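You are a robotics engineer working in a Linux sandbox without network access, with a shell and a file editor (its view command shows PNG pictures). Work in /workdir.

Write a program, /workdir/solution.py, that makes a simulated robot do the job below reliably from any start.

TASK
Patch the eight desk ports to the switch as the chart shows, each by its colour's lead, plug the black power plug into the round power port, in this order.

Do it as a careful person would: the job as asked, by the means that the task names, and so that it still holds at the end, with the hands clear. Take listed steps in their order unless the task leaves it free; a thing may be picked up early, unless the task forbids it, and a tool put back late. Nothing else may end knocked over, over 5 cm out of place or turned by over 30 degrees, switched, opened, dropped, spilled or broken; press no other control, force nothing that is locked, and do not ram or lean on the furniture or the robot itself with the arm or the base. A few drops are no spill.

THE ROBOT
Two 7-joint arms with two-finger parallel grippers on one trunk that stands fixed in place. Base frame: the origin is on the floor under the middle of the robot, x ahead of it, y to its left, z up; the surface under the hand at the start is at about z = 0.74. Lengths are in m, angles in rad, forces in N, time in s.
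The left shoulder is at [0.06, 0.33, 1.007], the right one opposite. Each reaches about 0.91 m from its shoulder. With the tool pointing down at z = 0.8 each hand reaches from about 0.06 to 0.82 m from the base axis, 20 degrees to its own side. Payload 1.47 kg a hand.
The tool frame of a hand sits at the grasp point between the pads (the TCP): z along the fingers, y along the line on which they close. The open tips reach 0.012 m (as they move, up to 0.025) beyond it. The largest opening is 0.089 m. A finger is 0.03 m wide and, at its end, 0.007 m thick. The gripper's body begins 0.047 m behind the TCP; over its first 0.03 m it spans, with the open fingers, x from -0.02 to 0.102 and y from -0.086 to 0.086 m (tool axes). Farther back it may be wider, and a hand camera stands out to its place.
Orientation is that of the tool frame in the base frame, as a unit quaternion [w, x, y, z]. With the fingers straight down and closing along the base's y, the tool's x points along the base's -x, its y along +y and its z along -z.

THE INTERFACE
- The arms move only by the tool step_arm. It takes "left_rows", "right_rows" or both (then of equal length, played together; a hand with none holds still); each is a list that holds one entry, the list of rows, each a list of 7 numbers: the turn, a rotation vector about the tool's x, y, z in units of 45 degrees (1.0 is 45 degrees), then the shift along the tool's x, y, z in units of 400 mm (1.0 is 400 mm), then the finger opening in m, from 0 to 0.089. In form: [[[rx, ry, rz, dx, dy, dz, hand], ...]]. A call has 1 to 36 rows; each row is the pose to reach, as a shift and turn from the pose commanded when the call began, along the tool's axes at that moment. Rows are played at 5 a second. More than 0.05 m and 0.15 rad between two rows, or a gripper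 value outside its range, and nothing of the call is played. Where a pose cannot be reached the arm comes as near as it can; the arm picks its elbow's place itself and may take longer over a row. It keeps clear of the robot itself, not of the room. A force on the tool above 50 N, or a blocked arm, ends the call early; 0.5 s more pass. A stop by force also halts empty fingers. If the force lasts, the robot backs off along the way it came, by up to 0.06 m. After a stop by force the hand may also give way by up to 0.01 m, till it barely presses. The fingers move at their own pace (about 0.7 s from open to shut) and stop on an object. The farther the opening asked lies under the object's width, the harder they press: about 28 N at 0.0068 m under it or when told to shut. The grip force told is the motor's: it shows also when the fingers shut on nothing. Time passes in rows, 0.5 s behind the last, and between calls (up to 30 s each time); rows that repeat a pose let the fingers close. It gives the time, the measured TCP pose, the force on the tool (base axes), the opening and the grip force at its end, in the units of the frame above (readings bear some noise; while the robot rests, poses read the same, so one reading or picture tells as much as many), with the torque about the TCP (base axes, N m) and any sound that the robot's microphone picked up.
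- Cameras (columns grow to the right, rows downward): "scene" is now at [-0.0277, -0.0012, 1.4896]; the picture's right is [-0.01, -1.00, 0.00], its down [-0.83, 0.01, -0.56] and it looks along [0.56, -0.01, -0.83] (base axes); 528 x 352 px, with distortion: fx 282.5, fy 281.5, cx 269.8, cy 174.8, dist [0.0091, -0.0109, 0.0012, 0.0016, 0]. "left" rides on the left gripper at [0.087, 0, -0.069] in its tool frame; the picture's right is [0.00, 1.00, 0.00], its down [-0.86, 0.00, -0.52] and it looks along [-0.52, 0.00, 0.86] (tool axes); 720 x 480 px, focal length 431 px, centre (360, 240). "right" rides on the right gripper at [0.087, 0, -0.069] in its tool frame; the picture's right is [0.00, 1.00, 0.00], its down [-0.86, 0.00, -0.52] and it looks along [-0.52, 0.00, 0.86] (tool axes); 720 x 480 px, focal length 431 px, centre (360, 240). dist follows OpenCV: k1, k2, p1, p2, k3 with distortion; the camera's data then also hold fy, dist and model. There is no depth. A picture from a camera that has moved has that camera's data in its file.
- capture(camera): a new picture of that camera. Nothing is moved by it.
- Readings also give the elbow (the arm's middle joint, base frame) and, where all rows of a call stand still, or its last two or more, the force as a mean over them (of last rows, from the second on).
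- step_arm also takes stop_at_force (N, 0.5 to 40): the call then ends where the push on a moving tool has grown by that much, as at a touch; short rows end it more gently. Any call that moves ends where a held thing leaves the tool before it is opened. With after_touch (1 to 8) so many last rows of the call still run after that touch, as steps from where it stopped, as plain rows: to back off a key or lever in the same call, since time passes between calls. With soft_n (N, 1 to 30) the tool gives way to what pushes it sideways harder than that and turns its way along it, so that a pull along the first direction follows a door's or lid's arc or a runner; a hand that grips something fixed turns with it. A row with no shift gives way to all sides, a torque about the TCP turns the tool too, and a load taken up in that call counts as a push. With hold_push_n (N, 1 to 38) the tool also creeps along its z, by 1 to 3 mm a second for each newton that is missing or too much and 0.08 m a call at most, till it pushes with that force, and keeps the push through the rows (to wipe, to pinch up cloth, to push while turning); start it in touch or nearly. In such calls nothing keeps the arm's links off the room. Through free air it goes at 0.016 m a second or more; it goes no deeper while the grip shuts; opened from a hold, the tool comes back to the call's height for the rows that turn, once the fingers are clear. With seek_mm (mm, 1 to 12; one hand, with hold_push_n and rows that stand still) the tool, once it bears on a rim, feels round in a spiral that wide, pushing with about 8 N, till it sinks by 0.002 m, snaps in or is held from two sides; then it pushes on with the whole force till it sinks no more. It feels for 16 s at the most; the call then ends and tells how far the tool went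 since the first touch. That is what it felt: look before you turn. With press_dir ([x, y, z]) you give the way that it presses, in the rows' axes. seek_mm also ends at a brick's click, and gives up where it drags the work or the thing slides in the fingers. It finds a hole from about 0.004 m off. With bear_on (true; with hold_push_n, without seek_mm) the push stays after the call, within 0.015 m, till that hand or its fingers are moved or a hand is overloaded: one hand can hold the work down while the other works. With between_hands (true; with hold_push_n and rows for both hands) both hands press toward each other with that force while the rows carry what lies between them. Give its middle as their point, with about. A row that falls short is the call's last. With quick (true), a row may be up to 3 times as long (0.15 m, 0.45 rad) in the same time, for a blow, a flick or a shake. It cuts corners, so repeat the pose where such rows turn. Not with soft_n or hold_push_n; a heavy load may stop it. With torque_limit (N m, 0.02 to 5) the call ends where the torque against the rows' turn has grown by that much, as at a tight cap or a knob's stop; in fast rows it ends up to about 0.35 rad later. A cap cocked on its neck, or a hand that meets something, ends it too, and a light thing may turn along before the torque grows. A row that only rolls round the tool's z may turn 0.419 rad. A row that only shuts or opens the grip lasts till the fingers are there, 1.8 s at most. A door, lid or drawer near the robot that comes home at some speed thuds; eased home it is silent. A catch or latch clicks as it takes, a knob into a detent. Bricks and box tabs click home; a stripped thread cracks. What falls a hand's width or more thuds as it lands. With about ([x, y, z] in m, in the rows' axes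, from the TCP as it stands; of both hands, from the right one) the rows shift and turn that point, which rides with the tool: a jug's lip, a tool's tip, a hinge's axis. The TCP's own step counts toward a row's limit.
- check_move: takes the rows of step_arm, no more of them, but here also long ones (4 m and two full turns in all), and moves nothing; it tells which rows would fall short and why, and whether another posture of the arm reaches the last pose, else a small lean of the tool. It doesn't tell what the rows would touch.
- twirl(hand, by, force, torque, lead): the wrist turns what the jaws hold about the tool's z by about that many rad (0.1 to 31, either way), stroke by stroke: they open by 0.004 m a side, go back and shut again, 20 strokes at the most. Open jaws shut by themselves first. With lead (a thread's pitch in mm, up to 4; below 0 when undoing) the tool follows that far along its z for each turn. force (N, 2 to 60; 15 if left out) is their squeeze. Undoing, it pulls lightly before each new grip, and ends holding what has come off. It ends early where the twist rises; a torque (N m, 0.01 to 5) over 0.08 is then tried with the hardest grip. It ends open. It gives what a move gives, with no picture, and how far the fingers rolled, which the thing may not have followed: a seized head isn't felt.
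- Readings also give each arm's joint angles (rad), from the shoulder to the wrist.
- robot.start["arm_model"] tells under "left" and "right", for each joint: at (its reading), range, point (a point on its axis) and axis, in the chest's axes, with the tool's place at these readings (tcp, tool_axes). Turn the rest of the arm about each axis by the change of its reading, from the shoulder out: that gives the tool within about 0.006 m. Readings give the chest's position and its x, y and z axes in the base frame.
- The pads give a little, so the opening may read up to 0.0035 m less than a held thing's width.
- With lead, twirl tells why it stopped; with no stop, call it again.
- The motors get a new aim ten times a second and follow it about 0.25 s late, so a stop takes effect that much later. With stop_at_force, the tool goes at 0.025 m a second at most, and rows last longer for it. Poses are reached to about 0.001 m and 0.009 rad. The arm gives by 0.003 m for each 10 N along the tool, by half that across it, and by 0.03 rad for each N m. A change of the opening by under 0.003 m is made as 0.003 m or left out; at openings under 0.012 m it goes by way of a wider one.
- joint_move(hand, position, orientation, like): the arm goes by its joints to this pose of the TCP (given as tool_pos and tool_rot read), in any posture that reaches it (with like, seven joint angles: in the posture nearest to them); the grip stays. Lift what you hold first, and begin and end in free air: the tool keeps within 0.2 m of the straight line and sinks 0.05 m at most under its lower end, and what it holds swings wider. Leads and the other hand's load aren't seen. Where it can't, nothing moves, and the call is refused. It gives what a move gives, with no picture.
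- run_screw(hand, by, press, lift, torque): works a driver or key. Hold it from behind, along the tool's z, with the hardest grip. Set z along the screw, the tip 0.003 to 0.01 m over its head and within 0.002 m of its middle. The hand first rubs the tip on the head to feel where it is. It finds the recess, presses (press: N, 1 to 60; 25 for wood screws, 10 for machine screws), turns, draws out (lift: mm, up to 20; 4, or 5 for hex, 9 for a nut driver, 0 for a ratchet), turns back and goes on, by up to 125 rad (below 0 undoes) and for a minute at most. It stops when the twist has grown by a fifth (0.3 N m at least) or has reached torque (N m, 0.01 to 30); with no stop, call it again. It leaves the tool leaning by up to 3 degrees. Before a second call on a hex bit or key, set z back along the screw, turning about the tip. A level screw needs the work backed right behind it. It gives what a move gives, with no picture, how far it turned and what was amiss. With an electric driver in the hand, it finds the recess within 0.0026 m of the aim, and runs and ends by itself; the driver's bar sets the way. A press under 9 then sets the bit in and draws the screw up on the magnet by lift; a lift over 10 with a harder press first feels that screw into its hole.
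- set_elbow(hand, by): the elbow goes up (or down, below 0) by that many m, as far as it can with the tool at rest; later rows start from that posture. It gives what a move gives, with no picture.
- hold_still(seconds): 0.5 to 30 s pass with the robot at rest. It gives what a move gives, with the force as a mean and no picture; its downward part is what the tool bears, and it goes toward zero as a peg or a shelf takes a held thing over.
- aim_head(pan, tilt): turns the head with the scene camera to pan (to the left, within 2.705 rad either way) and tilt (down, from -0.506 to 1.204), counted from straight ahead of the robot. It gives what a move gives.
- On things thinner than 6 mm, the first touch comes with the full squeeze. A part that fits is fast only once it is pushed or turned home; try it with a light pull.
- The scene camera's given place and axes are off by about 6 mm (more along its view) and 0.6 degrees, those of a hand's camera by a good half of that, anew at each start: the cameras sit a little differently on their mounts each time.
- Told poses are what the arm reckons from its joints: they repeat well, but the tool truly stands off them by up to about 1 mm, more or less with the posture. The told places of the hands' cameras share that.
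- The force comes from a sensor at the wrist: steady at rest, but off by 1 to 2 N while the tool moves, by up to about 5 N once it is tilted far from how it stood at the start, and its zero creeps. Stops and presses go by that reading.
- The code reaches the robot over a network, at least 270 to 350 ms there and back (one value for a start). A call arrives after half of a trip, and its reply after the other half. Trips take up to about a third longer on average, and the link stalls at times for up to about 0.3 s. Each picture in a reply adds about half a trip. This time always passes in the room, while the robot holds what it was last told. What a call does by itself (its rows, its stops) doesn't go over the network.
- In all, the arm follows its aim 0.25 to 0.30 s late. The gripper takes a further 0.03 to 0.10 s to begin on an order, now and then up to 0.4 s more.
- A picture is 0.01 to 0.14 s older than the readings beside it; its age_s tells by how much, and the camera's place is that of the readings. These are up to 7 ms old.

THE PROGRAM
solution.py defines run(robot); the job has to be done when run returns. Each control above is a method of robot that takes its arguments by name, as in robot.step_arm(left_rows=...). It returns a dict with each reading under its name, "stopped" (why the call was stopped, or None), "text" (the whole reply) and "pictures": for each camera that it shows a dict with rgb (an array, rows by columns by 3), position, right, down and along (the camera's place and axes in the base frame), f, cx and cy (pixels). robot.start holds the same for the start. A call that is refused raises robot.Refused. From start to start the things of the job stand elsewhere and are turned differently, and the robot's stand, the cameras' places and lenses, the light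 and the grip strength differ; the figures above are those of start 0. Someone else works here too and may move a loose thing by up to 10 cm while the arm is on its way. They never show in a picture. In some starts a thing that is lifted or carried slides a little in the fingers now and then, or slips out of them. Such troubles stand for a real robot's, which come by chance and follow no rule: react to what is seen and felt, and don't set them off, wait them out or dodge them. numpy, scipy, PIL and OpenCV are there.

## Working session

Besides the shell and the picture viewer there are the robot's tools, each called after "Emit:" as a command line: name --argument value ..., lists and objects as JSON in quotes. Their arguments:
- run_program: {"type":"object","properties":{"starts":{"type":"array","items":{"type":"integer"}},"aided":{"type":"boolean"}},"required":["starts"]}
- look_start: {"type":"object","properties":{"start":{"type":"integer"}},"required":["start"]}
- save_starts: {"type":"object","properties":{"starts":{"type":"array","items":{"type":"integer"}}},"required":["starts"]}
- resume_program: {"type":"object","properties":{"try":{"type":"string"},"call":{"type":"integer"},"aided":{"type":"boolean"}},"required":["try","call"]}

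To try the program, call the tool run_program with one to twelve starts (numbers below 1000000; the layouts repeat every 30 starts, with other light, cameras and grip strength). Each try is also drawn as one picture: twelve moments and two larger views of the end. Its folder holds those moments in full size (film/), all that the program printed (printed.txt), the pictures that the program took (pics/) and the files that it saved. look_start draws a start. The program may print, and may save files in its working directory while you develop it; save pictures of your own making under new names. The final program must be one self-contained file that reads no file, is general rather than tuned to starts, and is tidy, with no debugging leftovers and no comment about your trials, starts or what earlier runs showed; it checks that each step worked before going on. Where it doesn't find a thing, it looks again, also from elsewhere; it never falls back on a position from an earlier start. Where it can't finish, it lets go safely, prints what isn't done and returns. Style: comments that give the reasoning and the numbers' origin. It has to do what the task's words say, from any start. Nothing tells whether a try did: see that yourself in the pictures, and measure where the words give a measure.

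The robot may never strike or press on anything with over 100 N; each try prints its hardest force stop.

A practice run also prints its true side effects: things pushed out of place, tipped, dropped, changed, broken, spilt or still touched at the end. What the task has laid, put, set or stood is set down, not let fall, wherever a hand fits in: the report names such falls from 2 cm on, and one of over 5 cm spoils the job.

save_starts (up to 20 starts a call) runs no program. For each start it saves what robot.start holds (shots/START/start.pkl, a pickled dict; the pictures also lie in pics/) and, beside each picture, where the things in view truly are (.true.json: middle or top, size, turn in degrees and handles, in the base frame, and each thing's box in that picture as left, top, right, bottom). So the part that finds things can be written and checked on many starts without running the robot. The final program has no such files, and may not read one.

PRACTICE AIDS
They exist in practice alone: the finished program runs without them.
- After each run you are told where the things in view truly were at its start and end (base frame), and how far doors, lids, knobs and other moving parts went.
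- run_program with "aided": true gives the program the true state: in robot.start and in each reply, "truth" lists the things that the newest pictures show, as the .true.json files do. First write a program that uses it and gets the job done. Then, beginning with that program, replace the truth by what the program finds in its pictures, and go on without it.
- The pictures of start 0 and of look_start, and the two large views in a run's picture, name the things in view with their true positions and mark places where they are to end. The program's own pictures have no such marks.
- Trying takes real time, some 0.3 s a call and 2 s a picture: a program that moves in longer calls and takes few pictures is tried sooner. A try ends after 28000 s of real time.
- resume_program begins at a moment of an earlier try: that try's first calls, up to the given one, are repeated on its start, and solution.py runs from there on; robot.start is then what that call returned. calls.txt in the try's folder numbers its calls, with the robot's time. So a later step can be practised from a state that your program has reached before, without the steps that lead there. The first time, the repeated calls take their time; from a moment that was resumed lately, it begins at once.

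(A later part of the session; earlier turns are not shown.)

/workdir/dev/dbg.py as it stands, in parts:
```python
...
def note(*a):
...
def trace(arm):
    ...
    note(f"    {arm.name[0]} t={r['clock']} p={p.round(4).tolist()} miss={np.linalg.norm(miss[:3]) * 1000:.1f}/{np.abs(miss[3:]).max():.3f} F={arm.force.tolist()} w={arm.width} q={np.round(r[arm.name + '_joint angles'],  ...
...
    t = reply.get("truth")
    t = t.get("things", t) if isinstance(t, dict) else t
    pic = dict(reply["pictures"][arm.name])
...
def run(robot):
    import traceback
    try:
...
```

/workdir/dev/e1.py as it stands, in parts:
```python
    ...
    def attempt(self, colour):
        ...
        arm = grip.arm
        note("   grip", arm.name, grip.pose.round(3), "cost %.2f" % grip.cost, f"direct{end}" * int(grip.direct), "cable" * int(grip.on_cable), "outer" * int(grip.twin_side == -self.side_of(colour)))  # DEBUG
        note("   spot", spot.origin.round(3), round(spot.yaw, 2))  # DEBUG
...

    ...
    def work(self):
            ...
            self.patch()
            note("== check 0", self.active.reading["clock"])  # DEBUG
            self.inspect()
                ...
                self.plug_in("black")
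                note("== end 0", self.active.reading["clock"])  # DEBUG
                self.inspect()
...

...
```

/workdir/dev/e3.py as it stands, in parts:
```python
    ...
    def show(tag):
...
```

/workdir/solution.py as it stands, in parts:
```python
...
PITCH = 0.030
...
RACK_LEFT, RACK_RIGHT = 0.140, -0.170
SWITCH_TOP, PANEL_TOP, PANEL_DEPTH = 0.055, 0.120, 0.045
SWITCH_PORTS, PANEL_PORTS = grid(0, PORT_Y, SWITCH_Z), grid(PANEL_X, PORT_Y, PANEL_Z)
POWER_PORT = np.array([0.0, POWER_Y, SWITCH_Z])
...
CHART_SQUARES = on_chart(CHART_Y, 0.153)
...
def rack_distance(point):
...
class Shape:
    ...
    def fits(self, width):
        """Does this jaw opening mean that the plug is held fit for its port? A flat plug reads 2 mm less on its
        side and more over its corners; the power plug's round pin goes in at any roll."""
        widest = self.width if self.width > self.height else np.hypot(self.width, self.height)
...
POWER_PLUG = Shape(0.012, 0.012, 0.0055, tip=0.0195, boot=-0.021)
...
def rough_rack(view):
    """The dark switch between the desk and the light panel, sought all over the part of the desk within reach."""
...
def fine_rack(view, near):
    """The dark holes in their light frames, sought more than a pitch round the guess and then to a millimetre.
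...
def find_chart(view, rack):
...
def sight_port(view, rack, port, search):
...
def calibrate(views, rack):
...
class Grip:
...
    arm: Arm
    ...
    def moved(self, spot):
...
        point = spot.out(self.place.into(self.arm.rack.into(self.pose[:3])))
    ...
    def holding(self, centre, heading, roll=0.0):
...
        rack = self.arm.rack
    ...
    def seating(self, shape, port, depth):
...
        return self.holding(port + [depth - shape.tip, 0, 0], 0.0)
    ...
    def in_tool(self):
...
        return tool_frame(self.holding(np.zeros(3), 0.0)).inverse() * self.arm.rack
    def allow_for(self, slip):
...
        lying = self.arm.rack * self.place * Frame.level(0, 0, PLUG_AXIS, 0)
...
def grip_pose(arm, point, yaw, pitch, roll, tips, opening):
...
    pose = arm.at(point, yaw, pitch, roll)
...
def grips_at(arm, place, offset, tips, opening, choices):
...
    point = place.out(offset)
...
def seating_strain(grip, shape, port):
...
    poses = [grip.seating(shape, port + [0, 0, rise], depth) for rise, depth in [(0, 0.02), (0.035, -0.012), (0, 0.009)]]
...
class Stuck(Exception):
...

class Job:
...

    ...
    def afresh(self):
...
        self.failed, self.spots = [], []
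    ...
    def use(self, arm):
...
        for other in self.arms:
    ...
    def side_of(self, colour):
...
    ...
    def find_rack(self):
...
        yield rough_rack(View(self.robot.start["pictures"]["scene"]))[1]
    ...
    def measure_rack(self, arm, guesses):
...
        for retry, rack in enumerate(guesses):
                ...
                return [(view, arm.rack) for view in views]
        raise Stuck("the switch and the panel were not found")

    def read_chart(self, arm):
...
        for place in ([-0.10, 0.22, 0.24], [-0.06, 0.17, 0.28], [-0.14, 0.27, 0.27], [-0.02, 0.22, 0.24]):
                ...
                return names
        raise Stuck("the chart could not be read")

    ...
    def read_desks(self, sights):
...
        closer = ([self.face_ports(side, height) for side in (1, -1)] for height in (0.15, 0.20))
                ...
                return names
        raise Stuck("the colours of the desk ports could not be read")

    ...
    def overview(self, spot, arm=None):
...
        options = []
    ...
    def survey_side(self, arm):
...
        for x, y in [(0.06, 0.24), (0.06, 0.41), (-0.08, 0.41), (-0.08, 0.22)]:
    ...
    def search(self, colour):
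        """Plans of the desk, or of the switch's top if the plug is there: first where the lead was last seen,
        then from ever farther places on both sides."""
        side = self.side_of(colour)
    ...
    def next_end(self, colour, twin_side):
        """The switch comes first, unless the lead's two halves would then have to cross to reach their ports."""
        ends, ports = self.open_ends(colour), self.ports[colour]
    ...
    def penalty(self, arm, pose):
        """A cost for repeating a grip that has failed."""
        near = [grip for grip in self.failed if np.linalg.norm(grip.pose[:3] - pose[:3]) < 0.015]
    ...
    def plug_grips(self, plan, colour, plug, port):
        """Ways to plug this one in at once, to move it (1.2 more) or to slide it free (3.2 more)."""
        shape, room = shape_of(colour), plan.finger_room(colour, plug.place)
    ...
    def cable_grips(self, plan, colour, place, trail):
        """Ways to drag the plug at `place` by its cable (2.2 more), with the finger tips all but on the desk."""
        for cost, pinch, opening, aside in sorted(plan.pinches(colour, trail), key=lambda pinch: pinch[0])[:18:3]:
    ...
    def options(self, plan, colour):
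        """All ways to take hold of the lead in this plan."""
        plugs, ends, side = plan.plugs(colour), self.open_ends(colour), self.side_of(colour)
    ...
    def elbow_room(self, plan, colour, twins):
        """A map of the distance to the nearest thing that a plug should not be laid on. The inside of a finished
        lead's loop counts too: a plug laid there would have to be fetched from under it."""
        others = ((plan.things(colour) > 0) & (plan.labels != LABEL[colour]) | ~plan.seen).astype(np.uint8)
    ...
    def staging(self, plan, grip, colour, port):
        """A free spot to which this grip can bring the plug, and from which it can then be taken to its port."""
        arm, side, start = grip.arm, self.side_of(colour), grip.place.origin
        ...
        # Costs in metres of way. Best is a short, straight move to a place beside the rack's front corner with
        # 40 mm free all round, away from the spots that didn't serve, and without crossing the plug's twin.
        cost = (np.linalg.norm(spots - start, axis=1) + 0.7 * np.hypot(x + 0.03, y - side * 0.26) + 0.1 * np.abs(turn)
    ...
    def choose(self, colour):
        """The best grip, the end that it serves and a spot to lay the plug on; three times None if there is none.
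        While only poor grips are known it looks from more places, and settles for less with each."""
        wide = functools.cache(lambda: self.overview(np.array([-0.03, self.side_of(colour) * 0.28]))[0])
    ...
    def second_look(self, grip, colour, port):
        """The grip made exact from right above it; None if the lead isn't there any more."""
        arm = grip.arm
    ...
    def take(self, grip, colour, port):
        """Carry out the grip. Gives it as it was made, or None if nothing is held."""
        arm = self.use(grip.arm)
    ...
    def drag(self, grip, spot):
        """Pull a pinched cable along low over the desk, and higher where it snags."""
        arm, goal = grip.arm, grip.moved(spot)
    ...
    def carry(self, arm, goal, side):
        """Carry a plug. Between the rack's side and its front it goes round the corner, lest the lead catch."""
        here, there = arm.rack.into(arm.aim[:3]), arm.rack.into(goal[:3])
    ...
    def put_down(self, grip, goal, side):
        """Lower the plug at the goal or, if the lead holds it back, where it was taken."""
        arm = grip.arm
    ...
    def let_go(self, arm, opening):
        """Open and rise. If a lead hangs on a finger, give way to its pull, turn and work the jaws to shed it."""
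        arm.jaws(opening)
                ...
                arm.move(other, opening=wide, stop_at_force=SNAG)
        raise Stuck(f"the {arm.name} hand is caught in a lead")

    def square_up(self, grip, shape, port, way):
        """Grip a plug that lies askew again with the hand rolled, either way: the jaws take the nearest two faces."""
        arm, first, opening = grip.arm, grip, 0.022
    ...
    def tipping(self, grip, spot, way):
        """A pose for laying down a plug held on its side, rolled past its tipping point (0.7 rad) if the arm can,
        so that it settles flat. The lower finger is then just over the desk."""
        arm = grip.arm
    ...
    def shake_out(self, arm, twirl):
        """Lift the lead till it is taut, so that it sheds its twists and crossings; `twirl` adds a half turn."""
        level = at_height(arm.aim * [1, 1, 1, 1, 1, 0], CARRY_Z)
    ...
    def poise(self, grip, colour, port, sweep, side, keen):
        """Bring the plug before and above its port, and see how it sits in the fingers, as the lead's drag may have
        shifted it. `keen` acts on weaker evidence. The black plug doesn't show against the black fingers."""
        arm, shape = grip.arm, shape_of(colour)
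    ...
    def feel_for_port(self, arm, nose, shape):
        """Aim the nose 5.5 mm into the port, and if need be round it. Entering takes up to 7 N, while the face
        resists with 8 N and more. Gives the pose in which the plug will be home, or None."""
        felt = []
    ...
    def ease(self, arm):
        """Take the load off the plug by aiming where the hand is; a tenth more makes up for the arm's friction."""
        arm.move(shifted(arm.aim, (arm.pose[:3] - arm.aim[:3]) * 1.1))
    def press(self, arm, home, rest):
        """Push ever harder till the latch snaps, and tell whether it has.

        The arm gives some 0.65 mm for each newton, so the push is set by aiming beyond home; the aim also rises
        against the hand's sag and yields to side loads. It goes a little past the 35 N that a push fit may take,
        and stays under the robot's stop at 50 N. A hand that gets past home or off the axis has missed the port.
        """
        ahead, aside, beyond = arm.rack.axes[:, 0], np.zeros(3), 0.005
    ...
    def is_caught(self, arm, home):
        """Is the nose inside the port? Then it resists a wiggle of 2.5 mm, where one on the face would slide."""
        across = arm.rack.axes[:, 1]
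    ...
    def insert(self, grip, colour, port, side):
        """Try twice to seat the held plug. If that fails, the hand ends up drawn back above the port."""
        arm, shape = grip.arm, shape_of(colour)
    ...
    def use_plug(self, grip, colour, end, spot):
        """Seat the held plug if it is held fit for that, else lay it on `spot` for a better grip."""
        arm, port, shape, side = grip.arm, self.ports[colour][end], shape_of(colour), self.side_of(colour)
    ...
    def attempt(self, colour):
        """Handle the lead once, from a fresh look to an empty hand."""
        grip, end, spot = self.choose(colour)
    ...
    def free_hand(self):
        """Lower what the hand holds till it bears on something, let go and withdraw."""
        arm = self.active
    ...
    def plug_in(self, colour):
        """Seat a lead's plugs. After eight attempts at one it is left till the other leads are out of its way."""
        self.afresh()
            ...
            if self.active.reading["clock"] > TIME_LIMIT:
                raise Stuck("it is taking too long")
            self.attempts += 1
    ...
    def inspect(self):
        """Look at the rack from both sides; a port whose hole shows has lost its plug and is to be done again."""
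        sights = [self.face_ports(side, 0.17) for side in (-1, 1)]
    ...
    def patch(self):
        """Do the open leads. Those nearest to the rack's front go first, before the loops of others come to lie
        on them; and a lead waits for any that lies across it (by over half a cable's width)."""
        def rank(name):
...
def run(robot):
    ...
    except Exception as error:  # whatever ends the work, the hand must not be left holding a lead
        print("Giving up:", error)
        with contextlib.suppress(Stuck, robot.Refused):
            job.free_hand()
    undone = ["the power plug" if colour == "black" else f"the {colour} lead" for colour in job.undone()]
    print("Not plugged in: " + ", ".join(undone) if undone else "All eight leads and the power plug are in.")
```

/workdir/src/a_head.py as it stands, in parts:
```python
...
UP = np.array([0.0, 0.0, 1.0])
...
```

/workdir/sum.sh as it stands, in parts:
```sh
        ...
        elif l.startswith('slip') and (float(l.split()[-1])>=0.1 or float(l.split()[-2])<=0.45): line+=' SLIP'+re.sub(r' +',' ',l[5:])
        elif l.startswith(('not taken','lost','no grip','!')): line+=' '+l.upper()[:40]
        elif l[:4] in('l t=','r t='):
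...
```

```bash
cd /workdir; cat > src/f_plan.py <<'E'


# ------------------------------------------------------------------------------------------ Plugs and cables

TRAIL_STEP = 0.004  # a cable is traced in steps of its own thickness
HANDICAP = 0.15  # lost from a plug's score when only one flank is clear, as when it lies against its twin

# Where along a plug the middle of the 30 mm wide fingers goes. The rear grip holds most of the body and stays
# behind its front, so it can push the plug home; the front grip only serves to move it.
GRIP_REAR, GRIP_FRONT = -0.011, 0.007

# Ways to pinch a cable, from roomy to tight: opening, offset from the cable, clearance round each finger.
PINCHES = [(0.026, 0.0, 0.003), (0.016, 0.0, 0.003), (0.012, 0.002, 0.001), (0.012, -0.002, 0.001)]

# A held plug swivels about the middle of the pads' contact. The edges are those across it that the hand camera
# sees from behind or ahead of it; the first two bound the coloured body. All from the middle of its axis.
PIVOT = np.array([-0.0045, 0, 0.001])
EDGES_FROM_BEHIND = np.array([[-0.0125, 0, -0.0055], [0.0095, 0, 0.0055], [0.023, 0, 0.004]])
EDGES_FROM_AHEAD = np.array([[-0.0125, 0, 0.0055], [0.0105, 0, 0.004], [0.0235, 0, 0.0035], [0.0235, 0, -0.004]])


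def slip_in_hand(view, plug, colour):
    """How a held patch plug has slid and swivelled from the frame `plug`, seen through the gap between the fingers.

    Gives the slip (None if no plug shows) and how much better it fits than any slip that a port would forgive,
    that is 3 mm along, 1 mm up and 0.1 rad. Among like fits the smaller slip wins.
    """
    slips = grid(np.arange(-0.012, 0.0081, 0.00025), np.arange(-0.003, 0.0031, 0.001), np.arange(-0.7, 0.71, 0.025))
    turns = Rotation.from_euler("y", -slips[:, 2:]).as_matrix()
    origins = PIVOT - turns @ PIVOT + np.insert(slips[:, :2], 1, 0, axis=1)
    edges = EDGES_FROM_AHEAD if plug.into(view.pose.origin)[0] > 0 else EDGES_FROM_BEHIND
    rows = view.project(plug.out(edges @ turns.transpose(0, 2, 1) + origins[:, None]))[..., 1]
    columns = view.project(plug.out(grid(0, np.linspace(-0.0055, 0.0055, 23), 0)))[:, 0]
    strip = cv2.GaussianBlur(view.rgb, (0, 0), 0.9)[:, np.round(columns).astype(int)]
    # The plug's edges run across the whole strip, while a cable in the background crosses only a part of it.
    step = np.percentile(np.linalg.norm(np.gradient(np.log(strip + 8), axis=0), axis=2), 40, axis=1)
    score = np.interp(rows, np.arange(len(strip)), step / (step + 0.03)).mean(1) - np.abs(slips) @ [15, 25, 0.1]
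    if colour in TINTS:  # the rows filled with the plug's colour should be just those of its body
        hue, saturation, _ = cv2.split(cv2.cvtColor(strip, cv2.COLOR_RGB2HSV))
        own = (np.abs((hue - TINTS[colour][0] + 180) % 360 - 180) < 25) & (saturation > 0.4 * TINTS[colour][1])
        total = np.cumsum(np.clip((own.mean(1) - 0.7) / 0.2, 0, 1))
        body = np.sort(rows[:, :2])
        inside, around = (np.ptp(np.interp(body + [-margin, margin], np.arange(len(strip)) + 0.5, total), axis=1)
                          for margin in (0, 25))
        score += inside / (around + np.ptp(body, axis=1) - inside) - 1
    best, square = score.argmax(), (np.abs(slips) < [0.0031, 0.0011, 0.11]).all(1)
    note("   slip", (slips[best] * [1000, 1000, 1]).round(2), "%.2f %.2f" % (score[best], score[best] - score[square].max()))  # DEBUG
    return Frame(origins[best], turns[best]) if score[best] > 0.45 else None, score[best] - score[square].max()


@dataclass
class Sighting:
    """A lying plug: its frame (under the middle of its body, in the rack frame) and how well it matched."""
    place: Frame
    score: float


class Plan:
    """A hand camera's picture redrawn as a map of the desk, or of the switch's top, with a colour label per cell.

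    There is no depth, so the picture is cast onto the level of a lying plug's axis; `cells` allows for the
    parallax of points above or below that.
    """
    CELL = 0.001
    CORNER = np.array([-0.24, -0.66])  # the map spans what the arms reach round the rack
    SIZE = (540, 1280)

    def __init__(self, view, rack, solids, floor=0.0):
        self.floor, self.level = floor, floor + PLUG_AXIS
        self.eye = rack.into(view.pose.origin)
        rays = view.pose.into(rack.out(self.points(np.array([[0.0, 0], [0, 100], [100, 0]]), self.level)))
        lens = np.array([[view.focal[0], 0, view.centre[0]], [0, view.focal[1], view.centre[1]], [0, 0, 1]])
        homography = lens @ np.array([(rays[2] - rays[0]) / 100, (rays[1] - rays[0]) / 100, rays[0]]).T

        def flatten(image):
            flags = cv2.INTER_LINEAR | cv2.WARP_INVERSE_MAP
            return cv2.warpPerspective(image, homography, self.SIZE[::-1], flags=flags)

        # Beyond 0.55 m a cable is only three pixels wide. What the rack and the chart cover isn't seen either.
        rows, cols = np.indices(self.SIZE)
        depth = homography[2, 0] * cols + homography[2, 1] * rows + homography[2, 2]
        seen = ((flatten(view.free) > 0.99) & (depth > 0) & (depth < 0.55)).astype(np.uint8)
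        seen[:round((FRONT_EDGE - self.CORNER[0]) / self.CELL)] = 0
        desk = seen.copy()
        if floor:
            top = np.zeros_like(seen)
            self.fill(top, self.outline(SOLIDS[0, 0] + floor * UP, SOLIDS[0, 1]), 1)
            seen &= top
        for low, high in solids:
            for image in [desk, seen] if high[2] > floor else [desk]:
                self.fill(image, self.outline(low - 0.003, high + 0.003), 0)
        self.seen = seen > 0

        # The grey desk gives the white balance. White and black are told by their contrast with the ground round
        # them, which follows the shadows; the limits lie about halfway between the desk and such a lead.
        rgb = flatten(cv2.GaussianBlur(view.rgb, (0, 0), 0.7))
        plain = rgb[::4, ::4][desk[::4, ::4] > 0] if desk[::4, ::4].any() else view.rgb.reshape(-1, 3)
        rgb = rgb / np.median(plain, axis=0)
        self.labels = tint_labels(rgb)
        value = rgb.mean(2)
        bare = (self.seen & (cv2.dilate(self.labels, np.ones((9, 9), np.uint8)) == 0)).astype(np.float32)
        ground = np.where(bare, value, cv2.blur(value * bare, (61, 61)) / np.maximum(cv2.blur(bare, (61, 61)), 1e-3))
        contrast = value / np.maximum(cv2.medianBlur(np.clip(ground * 100, 0, 255).astype(np.uint8), 51) / 100, 0.05)
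        neutral = (self.labels == 0) & (np.ptp(rgb, axis=2) < 0.2)
        self.labels[neutral & (contrast > 1.27)] = LABEL["white"]
        self.labels[neutral & (contrast < 0.6) & (cols * self.CELL + self.CORNER[1] < LEFT_EDGE)] = LABEL["black"]
        self.labels[~self.seen] = 0
        self.sightings = {}

    def points(self, cells, z):
        xy = np.asarray(cells)[..., ::-1] * self.CELL + self.CORNER
        return np.concatenate([xy, np.full_like(xy[..., :1], z)], -1)

    def cells(self, points):
        """The (column, row) at which points of the rack frame show."""
        drop = np.maximum(self.eye[2] - points[..., 2:], 0.02)
        xy = self.eye[:2] + (points[..., :2] - self.eye[:2]) * (self.eye[2] - self.level) / drop
        return ((xy - self.CORNER) / self.CELL)[..., ::-1]

    def outline(self, low, high, place=None):
        """The cells of a box's corners."""
        corners = grid(*np.array([low, high]).T)
        return self.cells(corners if place is None else place.out(corners))

    @staticmethod
    def fill(image, cells, value):
        cv2.fillConvexPoly(image, cv2.convexHull(np.round(cells * 16).astype(np.int32)), value, shift=4)

    def share(self, image, place, xs, ys, z):
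        """The mean of an image over a rectangle in the frame `place`."""
        points = grid(np.arange(*xs, self.CELL), np.arange(*ys, self.CELL), z)
        return sample(np.asarray(image, np.float32), self.cells(place.out(points))).mean()

    def things(self, colour):
        """All that may be in the fingers' way. Shadows pass for black, so that only counts where black is sought."""
        things = (self.labels > 0) & ((self.labels != LABEL["black"]) | (colour == "black"))
        return cv2.morphologyEx(things.astype(np.uint8), cv2.MORPH_OPEN, np.ones((2, 2), np.uint8))

    def templates(self, colour, place, corner, size):
        """Weights that score a plug seen from this camera: its colour on body, boot and cable adds up to 1, and
        counts against it at the metal nose and (the other two templates) on either flank."""
        def draw(x0, x1, y0, y1, z0, z1):
            mask = np.zeros((size, size), np.uint8)
            thin = np.array([self.CELL, self.CELL, 0]) / 2
            self.fill(mask, self.outline([x0, y0, z0] + thin, [x1, y1, z1] - thin, place) - corner, 1)
            return mask

        def mean(mask):
            return mask / np.float32(max(mask.sum(), 1))

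        shape, wide = shape_of(colour), np.ones((7, 7), np.uint8)
        half, axis, nose_half = shape.width / 2, shape.height / 2, shape.nose_width / 2
        body = draw(shape.rear, shape.front, -half, half, 0, shape.height)
        boot = draw(shape.boot, shape.rear, -0.4 * half, 0.4 * half, axis - 0.001, axis + 0.001) & ~body
        cable = draw(shape.boot - 0.01, shape.boot, -0.2 * half, 0.2 * half, axis - 0.001, axis) & ~body
        nose = draw(shape.front, shape.tip, -nose_half, nose_half, axis - nose_half / 1.5, axis + nose_half / 1.5)
        nose &= ~body
        beside = cv2.dilate(body | boot, wide) & ~(body | boot | nose | cv2.dilate(cable, wide))
        # Metal may pass for white or black; for those plugs the ground round the nose has to be clear instead.
        ahead = nose if colour in TINTS else cv2.dilate(nose, wide) & ~(nose | body | beside)
        left = draw(-0.04, 0.04, 0, 0.03, axis, axis)
        plug = 0.65 * mean(body) + 0.2 * mean(boot) + 0.15 * mean(cable) - 0.4 * mean(ahead)
        return plug, 0.7 * mean(beside & left), 0.7 * mean(beside & ~left)

    def match_plugs(self, colour):
        """Fit the templates at each patch of this colour that is twice as thick as a cable; keep the best two.
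        A bare patch of the body's shape scores 0.65, so a plug has to score more."""
        own = self.labels == LABEL[colour]
        disc = cv2.getStructuringElement(cv2.MORPH_ELLIPSE, (8, 8))
        thick = cv2.morphologyEx(own.astype(np.uint8), cv2.MORPH_OPEN, disc)
        half, play = 42, 14  # in cells: a template's half size, and how far it may shift (half a body)
        padded = cv2.GaussianBlur(np.pad(own.astype(np.float32), half + play), (0, 0), 0.7)
        found = []
        for _ in range(8):
            weight = cv2.blur(thick.astype(np.float32), (15, 15))
            row, col = np.unravel_index(weight.argmax(), weight.shape)
            if weight[row, col] < 0.25:
                break
            window = padded[row:row + 2 * (half + play) + 1, col:col + 2 * (half + play) + 1]
            middle, corner = self.points([col, row], self.floor), [col - half, row - half]

            def best(headings):
                fits = []
                for heading in headings:
                    models = self.templates(colour, Frame.level(*middle, heading), corner, 2 * half + 1)
                    plug, left, right = (cv2.matchTemplate(window, model, cv2.TM_CCORR) for model in models)
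                    flanks = np.minimum((left + right) / 2, np.minimum(left, right) + HANDICAP)
                    _, score, _, at = cv2.minMaxLoc(plug - flanks)
                    fits.append((score, heading, np.array(at) - play))
                return max(fits, key=lambda fit: fit[0])

            score, heading, shift = best(best(np.arange(0, 2 * np.pi, 0.17))[1] + np.arange(-0.12, 0.13, 0.02))
            place = Frame.level(*self.points(np.array([col, row]) + shift, self.floor), heading)
            cv2.circle(thick, (int(col), int(row)), 7, 0, -1)
            if score > 0.66:
                self.fill(thick, self.outline([-0.02, -0.008, 0], [0.024, 0.008, 0.012], place), 0)
                found.append(Sighting(place, score))
        found.sort(key=lambda plug: -plug.score)
        return [plug for k, plug in enumerate(found)
                if all(np.linalg.norm(plug.place.origin - other.place.origin) > 0.012 for other in found[:k])][:2]

    def plugs(self, colour):
        if colour not in self.sightings:
            self.sightings[colour] = self.match_plugs(colour)
        return self.sightings[colour]

    def shows(self, colour, place):
        """Is the plug's whole body in view? Only then is its place exact."""
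        shape = shape_of(colour)
        return self.share(self.seen, place, (shape.rear - 0.002, shape.front + 0.003), (-0.005, 0.005), 0.006) > 0.93

    def twin_side(self, colour, plug):
        """The side of this plug on which the rest of its lead lies: 1 for left, -1 for right, 0 if unclear."""
        twins = [other.place for other in self.plugs(colour) if other is not plug]
        if twins:
            ahead = plug.place.axes[:, 0] + twins[0].axes[:, 0]
            return np.sign(np.cross(ahead, twins[0].origin - plug.place.origin)[2])
        own = self.labels == LABEL[colour]
        left, right = (self.share(own, plug.place, (-0.08, 0.03), ys, 0.002) for ys in [(0.009, 0.06), (-0.06, -0.009)])
        return np.sign(left - right) if abs(left - right) > 0.01 else 0

    def finger_room(self, colour, place):
        """How the fingers can get at a plug: (along, aside, height of the tips, slide), or None if they can't."""
        shape, things = shape_of(colour), self.things(colour)
        others = things & (self.labels != LABEL[colour]) & (self.labels != LABEL["white"] if colour == "black" else 1)
        if self.share(others, place, (shape.boot, shape.front - 0.002), (-0.003, 0.003), 0.009) > 0.06:
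            return None  # another lead lies across it and would be lifted along
        itself, half = np.zeros(self.SIZE, np.uint8), shape.width / 2 + 0.002
        self.fill(itself, self.outline([shape.rear - 0.002, -half, 0], [shape.tip, half, 0.013], place), 1)
        thick = cv2.morphologyEx(things, cv2.MORPH_OPEN, np.ones((9, 9), np.uint8)) & ~itself
        things &= ~itself
        for neighbour in [plug.place for name in LABEL for plug in self.plugs(name)]:
            if np.linalg.norm(neighbour.origin - place.origin) > 0.008:
                self.fill(thick, self.outline([shape.rear, -0.005, 0.006], [shape.tip, 0.005, 0.01], neighbour), 1)
        # Other plugs must not lie where the 7 mm finger tips come down. A cable may: the tips then stay above it.
        sides = np.array([(-0.022, -0.009), (0.009, 0.022)])
        for along in (GRIP_REAR, GRIP_FRONT):
            pads = (along - 0.013, along + 0.014)
            crowd, aside = min((max(self.share(thick, place, pads, ys + aside, 0.008) for ys in sides) + 8 * abs(aside),
                                aside) for aside in (0.0, -0.0025, 0.0025))
            if crowd < 0.1:
                cable = max(self.share(things & ~thick, place, (along - 0.013, along + 0.021), ys + aside, 0.002)
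                            for ys in sides)
                return along, aside, 0.0052 if cable > 0.02 else 0.0025, 0.0
        # Against its neighbour: a finger tip can slide it toward a free side, by more than a finger's thickness.
        for way in (-1, 1):
            free_side = np.sort([way * 0.01, way * 0.038])
            if self.share(thick | ~self.seen, place, (shape.rear, shape.tip), free_side, 0.008) < 0.05:
                return -0.002, way * 0.002, shape.height + 0.003, way * 0.019
        return None

    def on_cable(self, colour, point, headings, span):
        """The best-covered straight 24 mm of cable within `span` to either side of a point, and its cover."""
        own = cv2.GaussianBlur((self.labels == LABEL[colour]).astype(np.float32), (0, 0), 1.0)
        headings, asides, _ = grid(headings, np.arange(-span, span + 1e-6, 0.001), 0).T
        places = [Frame.level(*point[:2], self.floor, heading) * Frame.level(0, aside, 0, 0)
                  for heading, aside in zip(headings, asides)]
        line = grid(np.arange(-0.012, 0.0121, 0.002), 0, 0.002)
        cover = sample(own, self.cells(np.array([place.out(line) for place in places]))).mean(1)
        best = (cover - 15 * np.maximum(0, np.abs(asides) - 0.008)).argmax()  # the nearer of two strands
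        return places[best], cover[best]

    def trail(self, colour, place):
        """Follow a cable from `place` along its x, for a lead's length (0.44 m) at most. It is stiff, so the
        straighter way wins, and it is followed straight on for 8 steps where others cross it."""
        own = cv2.GaussianBlur((self.labels == LABEL[colour]).astype(np.float32), (0, 0), 1.0)
        point, heading = place.origin * [1, 1, 0] + (self.floor + 0.002) * UP, place.yaw
        turns, feeler = np.linspace(-0.6, 0.6, 25), np.arange(0.002, 0.013, 0.002)[:, None]
        points, found = [], 0
        while len(points) < min(found + 8, 110):
            points.append(point)
            cover = sample(own, self.cells(point + unit(heading + turns)[:, None] * feeler)).mean(1)
            k = (cover - 0.25 * turns ** 2).argmax()
            if cover[k] > 0.25:
                heading, found = heading + turns[k], len(points)
            point = point + TRAIL_STEP * unit(heading)
        return np.array(points[:found]).reshape(-1, 3)

    def trails(self, colour):
        """All stretches of cable of this colour that are longer than a plug."""
        own = cv2.blur((self.labels == LABEL[colour]).astype(np.float32), (3, 3))
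        seeds, trails = self.points(np.argwhere(own > 0.7)[:, ::-1], self.floor), []
        for _ in range(12):
            if len(seeds):
                seed = seeds[len(seeds) // 2]
                place, _ = self.on_cable(colour, seed, np.arange(0, np.pi, 0.2), 0.008)
                ahead, behind = (self.trail(colour, place * Frame.level(0, 0, 0, turn)) for turn in (0, np.pi))
                trails.append(np.vstack([behind[:0:-1], ahead]))
                seeds = seeds[np.linalg.norm(seeds[:, None] - np.vstack([seed, trails[-1]]), axis=2).min(1) > 0.008]
        return [trail for trail in trails if len(trail) > 12]

    def lying_on(self, colour):
        """For each other lead, how many millimetres of this one it hides."""
        trails = self.trails(colour)
        if not trails:
            return {}
        cells = self.cells(np.vstack([np.linspace(trail[:-1], trail[1:], 4, endpoint=False).reshape(-1, 3)
                                      for trail in trails]))
        masks = {name: (self.labels == LABEL[name]).astype(np.float32) for name in COLOURS if name != colour}
        return {name: sample(cv2.morphologyEx(mask, cv2.MORPH_OPEN, np.ones((2, 2))), cells).sum()
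                for name, mask in masks.items()}

    def pinches(self, colour, trail):
        """Places where the cable can be pinched with no other lead under or between the fingers, each as (cost,
        frame, opening, offset). Roomy ones on a single strand near the trail's start cost least."""
        own = (self.labels == LABEL[colour]).astype(np.float32)
        blocked = (self.things(colour) | ~self.seen).astype(np.float32)
        ys = np.arange(-0.025, 0.0251, 0.001)
        patch = grid(np.arange(-0.016, 0.0161, 0.002), ys, 0.002).reshape(-1, len(ys), 3)
        for k in range(3, len(trail) - 3):
            place = Frame.level(*trail[k, :2], self.floor, np.arctan2(*(trail[k - 3] - trail[k + 3])[1::-1]))
            mine, busy = (sample(image, self.cells(place.out(patch))) for image in (own, blocked))
            fits = []
            for opening, aside, margin in PINCHES:
                beyond = np.abs(ys - aside) - opening / 2
                under = (beyond > -margin) & (beyond < 0.007 + margin)
                crowd = max(busy[:, under & (side * ys > 0)].mean() for side in (-1, 1))
                between = (beyond <= -margin) & (np.abs(ys) > 0.0045)
                second_strand = np.clip((mine[:, beyond < 0].mean(0).sum() - 5.5) / 2.5, 0, 1)  # one is 4 mm wide
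                if crowd < 0.15 and (busy * (1 - mine))[:, between].mean(0).sum() < 1.2:
                    cost = 15 * crowd + 2 * second_strand + 0.008 / opening + 0.0005 / margin - 0.5
                    fits.append((cost, opening, aside))
            if fits and mine[2:-2, np.abs(ys) < 0.0015].mean() > 0.6:
                cost, opening, aside = min(fits)
                yield cost + 8 * k * TRAIL_STEP, place, opening, aside
E
cat > src/g_arm.py <<'E'


# ---------------------------------------------------------------------------------------------------- The arms

DOWN = np.diag([-1.0, 1.0, -1.0])  # the tool's axes with the fingers straight down
OPEN = 0.089
TRAVEL_Z = TABLE + 0.18  # the finger tips pass 35 mm over the panel
REST_JOINTS = [-0.75, -0.6, 0.0, 2.3, 0.0, 1.4, -2.7]  # elbow up and the arm untwisted


def stance(point, yaw=0.0, pitch=0.0, roll=0.0):
    """A pose: the TCP's place and the hand's turn from pointing down. Pitch swings the fingers forward. The yaw
    isn't wrapped, so that a move between two poses winds the wrist the intended way."""
    return np.array([*point, yaw, pitch, roll], float)


def tool_frame(pose):
    return Frame(pose[:3], rot("z", pose[3]) @ rot("y", -pose[4]) @ rot("x", pose[5]) @ DOWN)


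def pose_of(frame, near_yaw):
    yaw, lean, roll = Rotation.from_matrix(frame.axes @ DOWN).as_euler("ZYX")
    return stance(frame.origin, near_yaw + wrap(yaw - near_yaw), -lean, roll)


def shifted(pose, by):
    return pose + np.r_[by, 0, 0, 0]


def at_height(pose, z):
    return shifted(pose, (z - pose[2]) * UP)


@functools.lru_cache
def hand_points(opening):
    """Points on the outline of the fingers, the gripper's body, the camera and the wrist, in the tool frame."""
    xs = [-0.015, 0.0, 0.015]
    reach = [(0.02, 0.008), (0.0, 0.014), (-0.02, 0.028), (-0.035, 0.045)]  # the fingers thicken toward the body
    fingers = [grid(xs, np.outer([-1, 1], opening / 2 + np.array([0.002, out])).ravel(), z) for z, out in reach]
    body = grid([-0.02, 0.02], np.linspace(-0.078, 0.078, 9), [-0.047, -0.075])
    camera = grid(np.linspace(0.03, 0.11, 5), [-0.025, 0.025], [-0.047, -0.075])
    ring = unit(np.arange(0, 2 * np.pi, np.pi / 8))
    wrist = [radius * ring + z * UP for radius, z in [(0.042, -0.08), (0.055, -0.11), (0.065, -0.18), (0.065, -0.25)]]
    return np.vstack([*fingers, body, camera, *wrist])


class Arm:
    """One arm, moved by absolute poses. It has its own fit of the rack, which so takes in the arm's own errors."""

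    def __init__(self, robot, name):
        self.robot, self.name = robot, name
        self.side = 1 if name == "left" else -1
        self.shoulder = np.array([0.06, 0.33 * self.side, 1.007])
        self.reading = robot.start
        self.aim = pose_of(self.frame, 0.0)  # the pose last commanded; rows count from it
        self.opening = min(OPEN, self.width)
        self.error = np.zeros(6)  # the camera's mounting error
        self.rack = None
        self.solids = np.vstack([SOLIDS, CHART_STEPS + [0.18, 0.235, 0]])  # a wide berth till the chart is found
        self.parked = False
        self.heard = ""
        self.drift = 0.0  # how far to the left of the fit this arm has felt the ports to be

    @property
    def frame(self):
        w, x, y, z = self.reading[self.name + "_tool_rot"]
        return Frame(self.reading[self.name + "_tool_pos"], Rotation.from_quat([x, y, z, w]).as_matrix())

    @property
    def pose(self):
        return pose_of(self.frame, self.aim[3])

    @property
    def width(self):
        return self.reading[self.name + "_gripper_width"]

    @property
    def force(self):
        return np.array(self.reading[self.name + "_contact_force"])

    @property
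    def empty(self):
        """Have the fingers shut on nothing? Even a squeezed cable reads more than a millimetre."""
        return self.width < 0.001

    @property
    def contorted(self):
        """Has the elbow swung far out of the resting posture, so that `reaches` no longer holds?"""
        return abs(self.reading[self.name + "_joint angles"][2]) > 1.2

    def at(self, point, yaw=0.0, pitch=0.0, roll=0.0):
        """A pose given in the rack frame."""
        return stance(self.rack.out(point), self.rack.yaw + yaw, pitch, roll)

    def azimuth(self, point):
        return np.arctan2(*(point[:2] - self.shoulder[:2])[::-1])

    def bearing(self, pose):
        """The distance from shoulder to wrist, and how far the hand is wound outward from the arm's plane.
        By the arm model the wrist lies 0.247 behind the TCP and 0.076 off the tool's axis."""
        arm = tool_frame(pose).into(self.shoulder) + [0, 0, 0.247]
        stretch = np.hypot(arm[2], np.hypot(arm[0], arm[1]) - 0.076)
        rough = pose[3] - self.azimuth(pose)
        return stretch, self.side * (rough + wrap(np.arctan2(arm[1], arm[0]) - rough))

    def reaches(self, pose):
        """A quick test for planning. Upper arm and forearm are 0.298 and 0.351 long, and the last joint has just
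        under a full turn, to which a bent arm adds a little by swinging its elbow."""
        stretch, turn = self.bearing(pose)
        swing = np.arccos(np.clip((0.351 ** 2 + stretch ** 2 - 0.298 ** 2) / (2 * 0.351 * stretch), -1, 1))
        return 0.15 < stretch < 0.635 and 0.1 - 0.6 * min(swing, 0.8) < turn < 6.05

    def strain(self, pose):
        """A cost for poses near the wrist's limit, wound far round or across the robot's middle."""
        turn = self.bearing(pose)[1]
        return 4 * max(0, 0.2 - turn) + 0.15 * max(0, turn - 3.3) + max(0, -self.side * pose[1])

    def clears(self, pose, opening, between_plugs=False):
        """Does the hand keep 4 mm from all solids, here and on its last 30 mm down? On their way to a port the
        fingers themselves may come as close to the seated plugs as the pitch makes them."""
        hand = hand_points(opening)
        rises = np.array([0, 0.012, 0.03])[:, None, None, None] * UP
        points = self.rack.into(tool_frame(pose).out(hand))[:, None] + rises
        inside = ((points > self.solids[:, 0] - 0.004) & (points < self.solids[:, 1] + 0.004)).all(-1).any(0)
        if between_plugs:
            inside[hand[:, 2] > -0.04, len(SOLIDS) + len(CHART_STEPS):] = False
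        return not inside.any()

    def can_follow(self, *ways):
        """Ask the robot itself whether the arm gets through these poses from its present posture."""
        poses = self.path(ways, 0.5, 1.0)
        answer = self.robot.check_move(**{self.name + "_rows": [self.rows(poses, self.opening)]})
        note("   check", answer["text"][:200])  # DEBUG
        return "would fall short" not in answer["text"]

    def path(self, ways, step, turn=0.13):
        """Straight lines through the poses, cut into steps. A row may be 0.05 m and 0.15 rad at most."""
        poses, here = [], self.aim
        for way in ways:
            if way is not ways[-1] and np.abs(way - here).max() < 1e-4:
                continue
            steps = max(np.linalg.norm(way[:3] - here[:3]) / step, np.abs(way[3:] - here[3:]).sum() / turn)
            count = max(1, int(np.ceil(steps)))
            poses += [here + (way - here) * k / count for k in range(1, count + 1)]
            here = way
        return poses

    def rows(self, poses, opening):
        """The poses as step_arm takes them: from the commanded pose, in units of 45 degrees and 0.4 m."""
        base = tool_frame(self.aim).inverse()
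        moves = [base * tool_frame(p) for p in poses]
        return [[*(Rotation.from_matrix(m.axes).as_rotvec() / (np.pi / 4)).tolist(), *(m.origin / 0.4).tolist(),
                 float(opening)] for m in moves]

    def play(self, poses, opening=None, **options):
        """Go through the poses; False if the arm was stopped or fell short by more than its load explains."""
        self.opening = self.opening if opening is None else opening
        self.parked = False
        for first in range(0, len(poses), 36):
            part = poses[first:first + 36]
            self.reading = self.robot.step_arm(**{self.name + "_rows": [self.rows(part, self.opening)]}, **options)
            self.aim = part[-1]
            self.heard += str(self.reading.get("heard") or "")
            trace(self)  # DEBUG
            miss = self.pose - self.aim
            give = np.linalg.norm(self.force) / 1100  # the arm gives by up to 0.9 mm for each newton
            short = np.linalg.norm(miss[:3]) > 0.006 + give or np.abs(miss[3:]).max() > 0.07 + give
            if self.reading["stopped"] or short:
                self.aim = self.pose
                return False
        return True

    def move(self, *ways, step=0.04, opening=None, **options):
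        return self.play(self.path(ways, step), opening, **options)

    def settle(self, pose):
        """Take out what is left of a move's error before a step that needs the millimetre."""
        miss = self.pose - pose
        if np.abs(miss[:3]).max() > 0.0006 or np.abs(miss[3:]).max() > 0.012:
            self.aim = self.pose
            self.move(pose)

    def jaws(self, opening):
        self.play([self.aim], opening)

    def ways_to(self, pose):
        top = max(TRAVEL_Z, min(self.aim[2], pose[2]))
        return [at_height(self.aim, max(top, self.aim[2])), at_height(pose, max(top, pose[2])), pose]

    def travel(self, pose, opening=OPEN):
        """Go up, over and down with an empty hand; if the arm's posture hinders that, once more from rest."""
        self.aim = self.pose
        if self.move(*self.ways_to(pose), opening=opening):
            return True
        self.park()
        return self.move(*self.ways_to(pose), opening=opening)

    def park(self):
        """Rest beside the work, out of the other arm's way and in a known posture. A joint move swings wide, so
        the hand first rises and draws back; if it is refused, it is tried again from nearer by."""
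        if self.parked:
            return
        rest = stance([0.27, 0.56 * self.side, 1.05], 1.2 * self.side)
        x, y, z, w = Rotation.from_matrix(tool_frame(rest).axes).as_quat()
        self.aim = self.pose
        nearer = max(0.0, np.linalg.norm(self.aim[:2] - self.shoulder[:2]) - 0.55) * unit(self.azimuth(self.aim))
        clear = at_height(self.aim, max(self.aim[2], 0.9))
        for ways in ([clear, at_height(shifted(clear, -nearer), 1.0)], [(clear + rest) / 2], [rest]):
            self.move(*ways)
            try:
                self.reading = self.robot.joint_move(hand=self.name, position=rest[:3].tolist(),
                                                     orientation=[w, x, y, z], like=REST_JOINTS)
            except self.robot.Refused:
                note("   !refused")  # DEBUG
                continue
            self.aim = rest
            break
        self.parked = True
        trace(self)  # DEBUG

    def look(self):
        reply = self.robot.capture(camera=self.name)
        record(self, reply)  # DEBUG
        return View(reply["pictures"][self.name], self.error, self.width)
E
python3 - <<'E'
s=open('/workdir/dev/dbg.py').read()
s=s.replace("def record(arm, reply, view):","def record(arm, reply):").replace("view.truth = t.get","t = t.get").replace("truth=view.truth","truth=t")
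open('/workdir/dev/dbg.py','w').write(s)
E
```

```text
(no output)
```

```bash
cd /workdir; cat > src/h_job.py <<'E'


# ------------------------------------------------------------------------------------------------------- Grips

TIP = 0.0245  # how far the nearly shut finger tips stand beyond the TCP

# Leans (pitch, roll) to try where an upright hand doesn't fit, the least harmful first: the hand keeps its pitch
# at the port, but a roll leaves the plug askew between the pads.
LEANS = sorted([(0, 0), (0.08, 0), (-0.08, 0), (0.15, 0), (-0.15, 0)]
               + [tuple(size * unit(way)[:2]) for size in (0.1, 0.2, 0.3) for way in np.arange(8) * np.pi / 4],
               key=lambda lean: 3 * abs(lean[0]) + 5 * abs(lean[1]))


@dataclass
class Grip:
    """A way to take hold of a lead. Costs are weights for choosing: one more handling of the lead counts about 1."""
    arm: Arm
    pose: np.ndarray
    place: Frame  # where the plug lies, in the rack frame
    opening: float
    along: float = GRIP_REAR
    aside: float = 0.0
    cost: float = 0.0
    direct: bool = False  # the plug can go to its port in this grip
    on_cable: bool = False  # the cable is pinched, to drag the plug
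    slide: float = 0.0  # the shut fingers are set on the plug, to slide it this far to its left
    twin_side: float = 0.0

    def moved(self, spot):
        """The hand's pose once it has brought the plug to `spot`."""
        point = spot.out(self.place.into(self.arm.rack.into(self.pose[:3])))
        return stance(self.arm.rack.out(point), self.pose[3] + wrap(spot.yaw - self.place.yaw), *self.pose[4:])

    @property
    def slid(self):
        return self.moved(self.place * Frame.level(0, self.slide, 0, 0))

    def holding(self, centre, heading, roll=0.0):
        """The hand's pose with the held plug's middle at `centre`. The jaws have centred and squared the plug."""
        rack = self.arm.rack
        offset = tool_frame(self.pose).into(rack.out(self.place.out(PLUG_AXIS * UP))) * [1, 0, 1]
        yaw = self.pose[3] + wrap(heading - self.place.yaw)
        pose = stance(rack.out(centre), yaw + wrap(2 * (rack.yaw + heading - yaw)) / 2, self.pose[4], roll)
        return shifted(pose, -tool_frame(pose).axes @ offset)

    def seating(self, shape, port, depth):
        """The hand's pose with the plug's nose this deep in the port."""
        return self.holding(port + [depth - shape.tip, 0, 0], 0.0)

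    @property
    def in_tool(self):
        """The held plug's frame in the tool frame."""
        return tool_frame(self.holding(np.zeros(3), 0.0)).inverse() * self.arm.rack

    def allow_for(self, slip):
        """Go on as if the plug had been taken the way it now sits in the fingers."""
        lying = self.arm.rack * self.place * Frame.level(0, 0, PLUG_AXIS, 0)
        self.pose = pose_of(lying * (self.in_tool * slip).inverse(), self.pose[3])


def grip_pose(arm, point, yaw, pitch, roll, tips, opening):
    """The pose that sets the fingers astride a point, with their lowest corner at the height `tips` over it."""
    pose = arm.at(point, yaw, pitch, roll)
    pose[2] += tips + 0.012 * abs(pitch) + (opening / 2 + 0.004) * abs(roll)
    pose[:3] -= TIP * tool_frame(pose).axes[:, 2]
    return pose


def grips_at(arm, place, offset, tips, opening, choices):
    """Poses for gripping at `offset` in `place`, with their costs: so many leans for each half turn of the wrist."""
    point = place.out(offset)
    for half_turns in range(-2, 4):
        yaw = place.yaw + np.pi * half_turns
        stretch, turn = arm.bearing(grip_pose(arm, point, yaw, 0, 0, tips, opening))
        if stretch < 0.72 and -0.6 < turn < 6.3:  # farther out no lean helps
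            poses = (grip_pose(arm, point, yaw, *lean, tips, opening) for lean in LEANS)
            usable = (pose for pose in poses
                      if arm.reaches(pose) and arm.reaches(shifted(pose, 0.09 * UP)) and arm.clears(pose, opening))
            for pose in itertools.islice(usable, choices):
                yield pose, 3 * abs(pose[4]) + 5 * abs(pose[5]) + 0.3 * (half_turns % 2) + arm.strain(pose)


def seating_strain(grip, shape, port):
    """The cost of plugging in with this grip, or None if the arm can't: before the port, in it and pushing."""
    poses = [grip.seating(shape, port + [0, 0, rise], depth) for rise, depth in [(0, 0.02), (0.035, -0.012), (0, 0.009)]]
    if all(map(grip.arm.reaches, poses)) and grip.arm.clears(poses[-1], shape.width, between_plugs=True):
        return grip.arm.strain(poses[0])
    return None


# ----------------------------------------------------------------------------------------------------- The job

CARRY_Z = TABLE + 0.11  # a carried plug passes over the switch and its seated plugs
CLEAR_Z = TABLE + 0.16  # the finger tips are above the panel
SNAG = 10.0  # well above the sensor's error and a free lead's drag, well below what would tear or move anything
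TIME_LIMIT = 6000  # about four times what the job takes


class Stuck(Exception):
    """The job can't go on."""


class Job:
    """A lead's ends are numbered: 0 goes to the switch, 1 to the desk panel. "black" is the power plug."""

    def __init__(self, robot):
        self.robot = robot
        self.arms = [Arm(robot, "left"), Arm(robot, "right")]
        self.active = self.arms[0]
        self.ports = {}  # colour -> its ports, by end
        self.seated = set()  # of (colour, end)
        self.where = {}  # colour -> where its loose plugs were last seen or left
        self.over = collections.Counter()  # (upper, lower) -> millimetres that the one lead hides of the other
        self.afresh()

    def afresh(self):
        """Forget the troubles with the last plug: grips that failed, spots it was laid on, and how often it was
        found on its side, would not go in, or was tried at all."""
        self.failed, self.spots = [], []
        self.rolled = self.balked = self.attempts = 0

    def use(self, arm):
        """Only one arm is over the desk at a time."""
        for other in self.arms:
            if other is not arm:
                other.park()
        self.active = arm
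        return arm

    def open_ends(self, colour):
        return [end for end in range(len(self.ports[colour])) if (colour, end) not in self.seated]

    def side_of(self, colour):
        """1 if the lead lies left of the rack's middle, else -1."""
        return 1 if self.where.get(colour, self.ports[colour][0])[1] > (RACK_LEFT + RACK_RIGHT) / 2 else -1

    def mark_seated(self, colour, end):
        self.seated.add((colour, end))
        box = self.ports[colour][end] + [[-0.031, -0.007, -0.006], [0, 0.007, 0.006]]  # the plug's body and boot
        for arm in self.arms:
            arm.solids = np.vstack([arm.solids, [box]])

    # Survey

    def find_rack(self):
        """Guesses at the rack's place: from the first picture, then from new ones with the head turned."""
        yield rough_rack(View(self.robot.start["pictures"]["scene"]))[1]
        for pan in (0.0, 0.3, -0.3):
            self.active.park()
            self.robot.aim_head(pan=pan, tilt=0.9)
            yield rough_rack(View(self.robot.capture(camera="scene")["pictures"]["scene"]))[1]

    def measure_rack(self, arm, guesses):
        """Calibrate an arm on the rack. The first view is from a safe distance and mends the guess; the others
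        are close and turn the hand through 1.3 rad, which tells the camera's error from the rack's place."""
        for retry, rack in enumerate(guesses):
            views = []
            for (x, y, z), yaw, pitch in [((-0.13, 0.03, 0.20), 0, 0.45), ((-0.07, 0.05, 0.12), 0, 0.6),
                                          ((-0.05, 0.06, 0.11), 0.7, 0.2), ((-0.04, 0.10, 0.11), 1.3, 0.0)]:
                pose = stance(rack.out([x - 0.01 * retry, arm.side * (y - 0.015 * retry), z]), arm.side * yaw, pitch)
                if arm.reaches(pose):
                    (arm.move if views else self.use(arm).travel)(pose)
                    views.append(arm.look())
                    if len(views) == 1:
                        score, rack = fine_rack(views[0], rack)
                        note("fine", score)  # DEBUG
                        if score < 0.5:
                            break
            fit = calibrate(views, rack) if len(views) > 2 else None
            if fit:
                arm.rack, arm.error = fit
                note("calib", arm.rack.origin, arm.rack.yaw, arm.error)  # DEBUG
                return [(view, arm.rack) for view in views]
            note("!calib")  # DEBUG
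        raise Stuck("the switch and the panel were not found")

    def read_chart(self, arm):
        """The lead's colour for each switch port. No colour may be off by the gap between the closest two, 0.3."""
        for place in ([-0.10, 0.22, 0.24], [-0.06, 0.17, 0.28], [-0.14, 0.27, 0.27], [-0.02, 0.22, 0.24]):
            pose = arm.at(place, 0, 0.85)
            pose[3] = max(0, arm.azimuth(pose) + 0.1)
            self.use(arm).travel(pose)
            view = arm.look()
            score, chart = find_chart(view, arm.rack)
            names, doubt = read_swatches([(view, chart)], CHART_SQUARES, grid(0, [-0.004, 0, 0.004], [-0.003, 0.003]))
            note("chart", score, arm.rack.into(chart.origin), names, doubt)  # DEBUG
            if score > 0.8 and doubt < 0.3:
                for hand in self.arms:
                    hand.solids = np.vstack([SOLIDS, CHART_STEPS + arm.rack.into(chart.origin)])
                return names
        raise Stuck("the chart could not be read")

    def face_ports(self, side, height):
        arm = self.arms[side < 0]
        self.use(arm).travel(arm.at([-0.09, side * 0.06, height], 0, 0.5))
        return arm.look(), arm.rack

    def read_desks(self, sights):
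        """The colour of the square round each desk port, from the views at hand or else from new ones."""
        closer = ([self.face_ports(side, height) for side in (1, -1)] for height in (0.15, 0.20))
        for views in itertools.chain([sights], closer):
            names, doubt = read_swatches(views, PANEL_PORTS, grid(0, [-0.0095, 0, 0.0095], [-0.0095, 0.0095]))
            note(names, doubt)  # DEBUG
            if doubt < 0.3:
                return names
        raise Stuck("the colours of the desk ports could not be read")

    def plan_from(self, arm, floor=0.0, view=None):
        return Plan(view or arm.look(), arm.rack, arm.solids, floor)

    def overview(self, spot, arm=None):
        """Look down on a spot with the arm that gets nearest, and note where the leads lie and which is on top.
        The camera looks out between the fingers, so the hand stands 0.05 short of the spot."""
        options = []
        for hand in [arm] if arm else self.arms:
            pose = hand.at([*spot, 0.22])
            pose[3] = hand.side * max(0, hand.side * hand.azimuth(pose) + 0.35)
            pose = shifted(pose, -0.05 * unit(pose[3]))
            away = np.linalg.norm(pose[:2] - hand.shoulder[:2])
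            short = away - np.clip(away, 0.24, 0.64)  # the ring that an upright hand reaches at this height
            pose = shifted(pose, -short * unit(hand.azimuth(pose)))
            options.append((abs(short) + 0.03 * (hand is not self.active), hand, pose))
        _, arm, pose = min(options, key=lambda option: option[0])
        self.use(arm).travel(pose)
        view = arm.look()
        plan = self.plan_from(arm, view=view)
        for colour in LABEL:
            if not any((colour, end) in self.seated for end in (0, 1)):
                plugs = [plug.place.origin[:2] for plug in plan.plugs(colour) if plug.score > 0.7]
                if plugs:
                    self.where[colour] = np.mean(plugs, axis=0)
                for other, length in plan.lying_on(colour).items():
                    self.over[other, colour] = max(self.over[other, colour], length)
        return plan, view

    def survey_side(self, arm):
        """Four overlapping views cover the desk on one side of the rack."""
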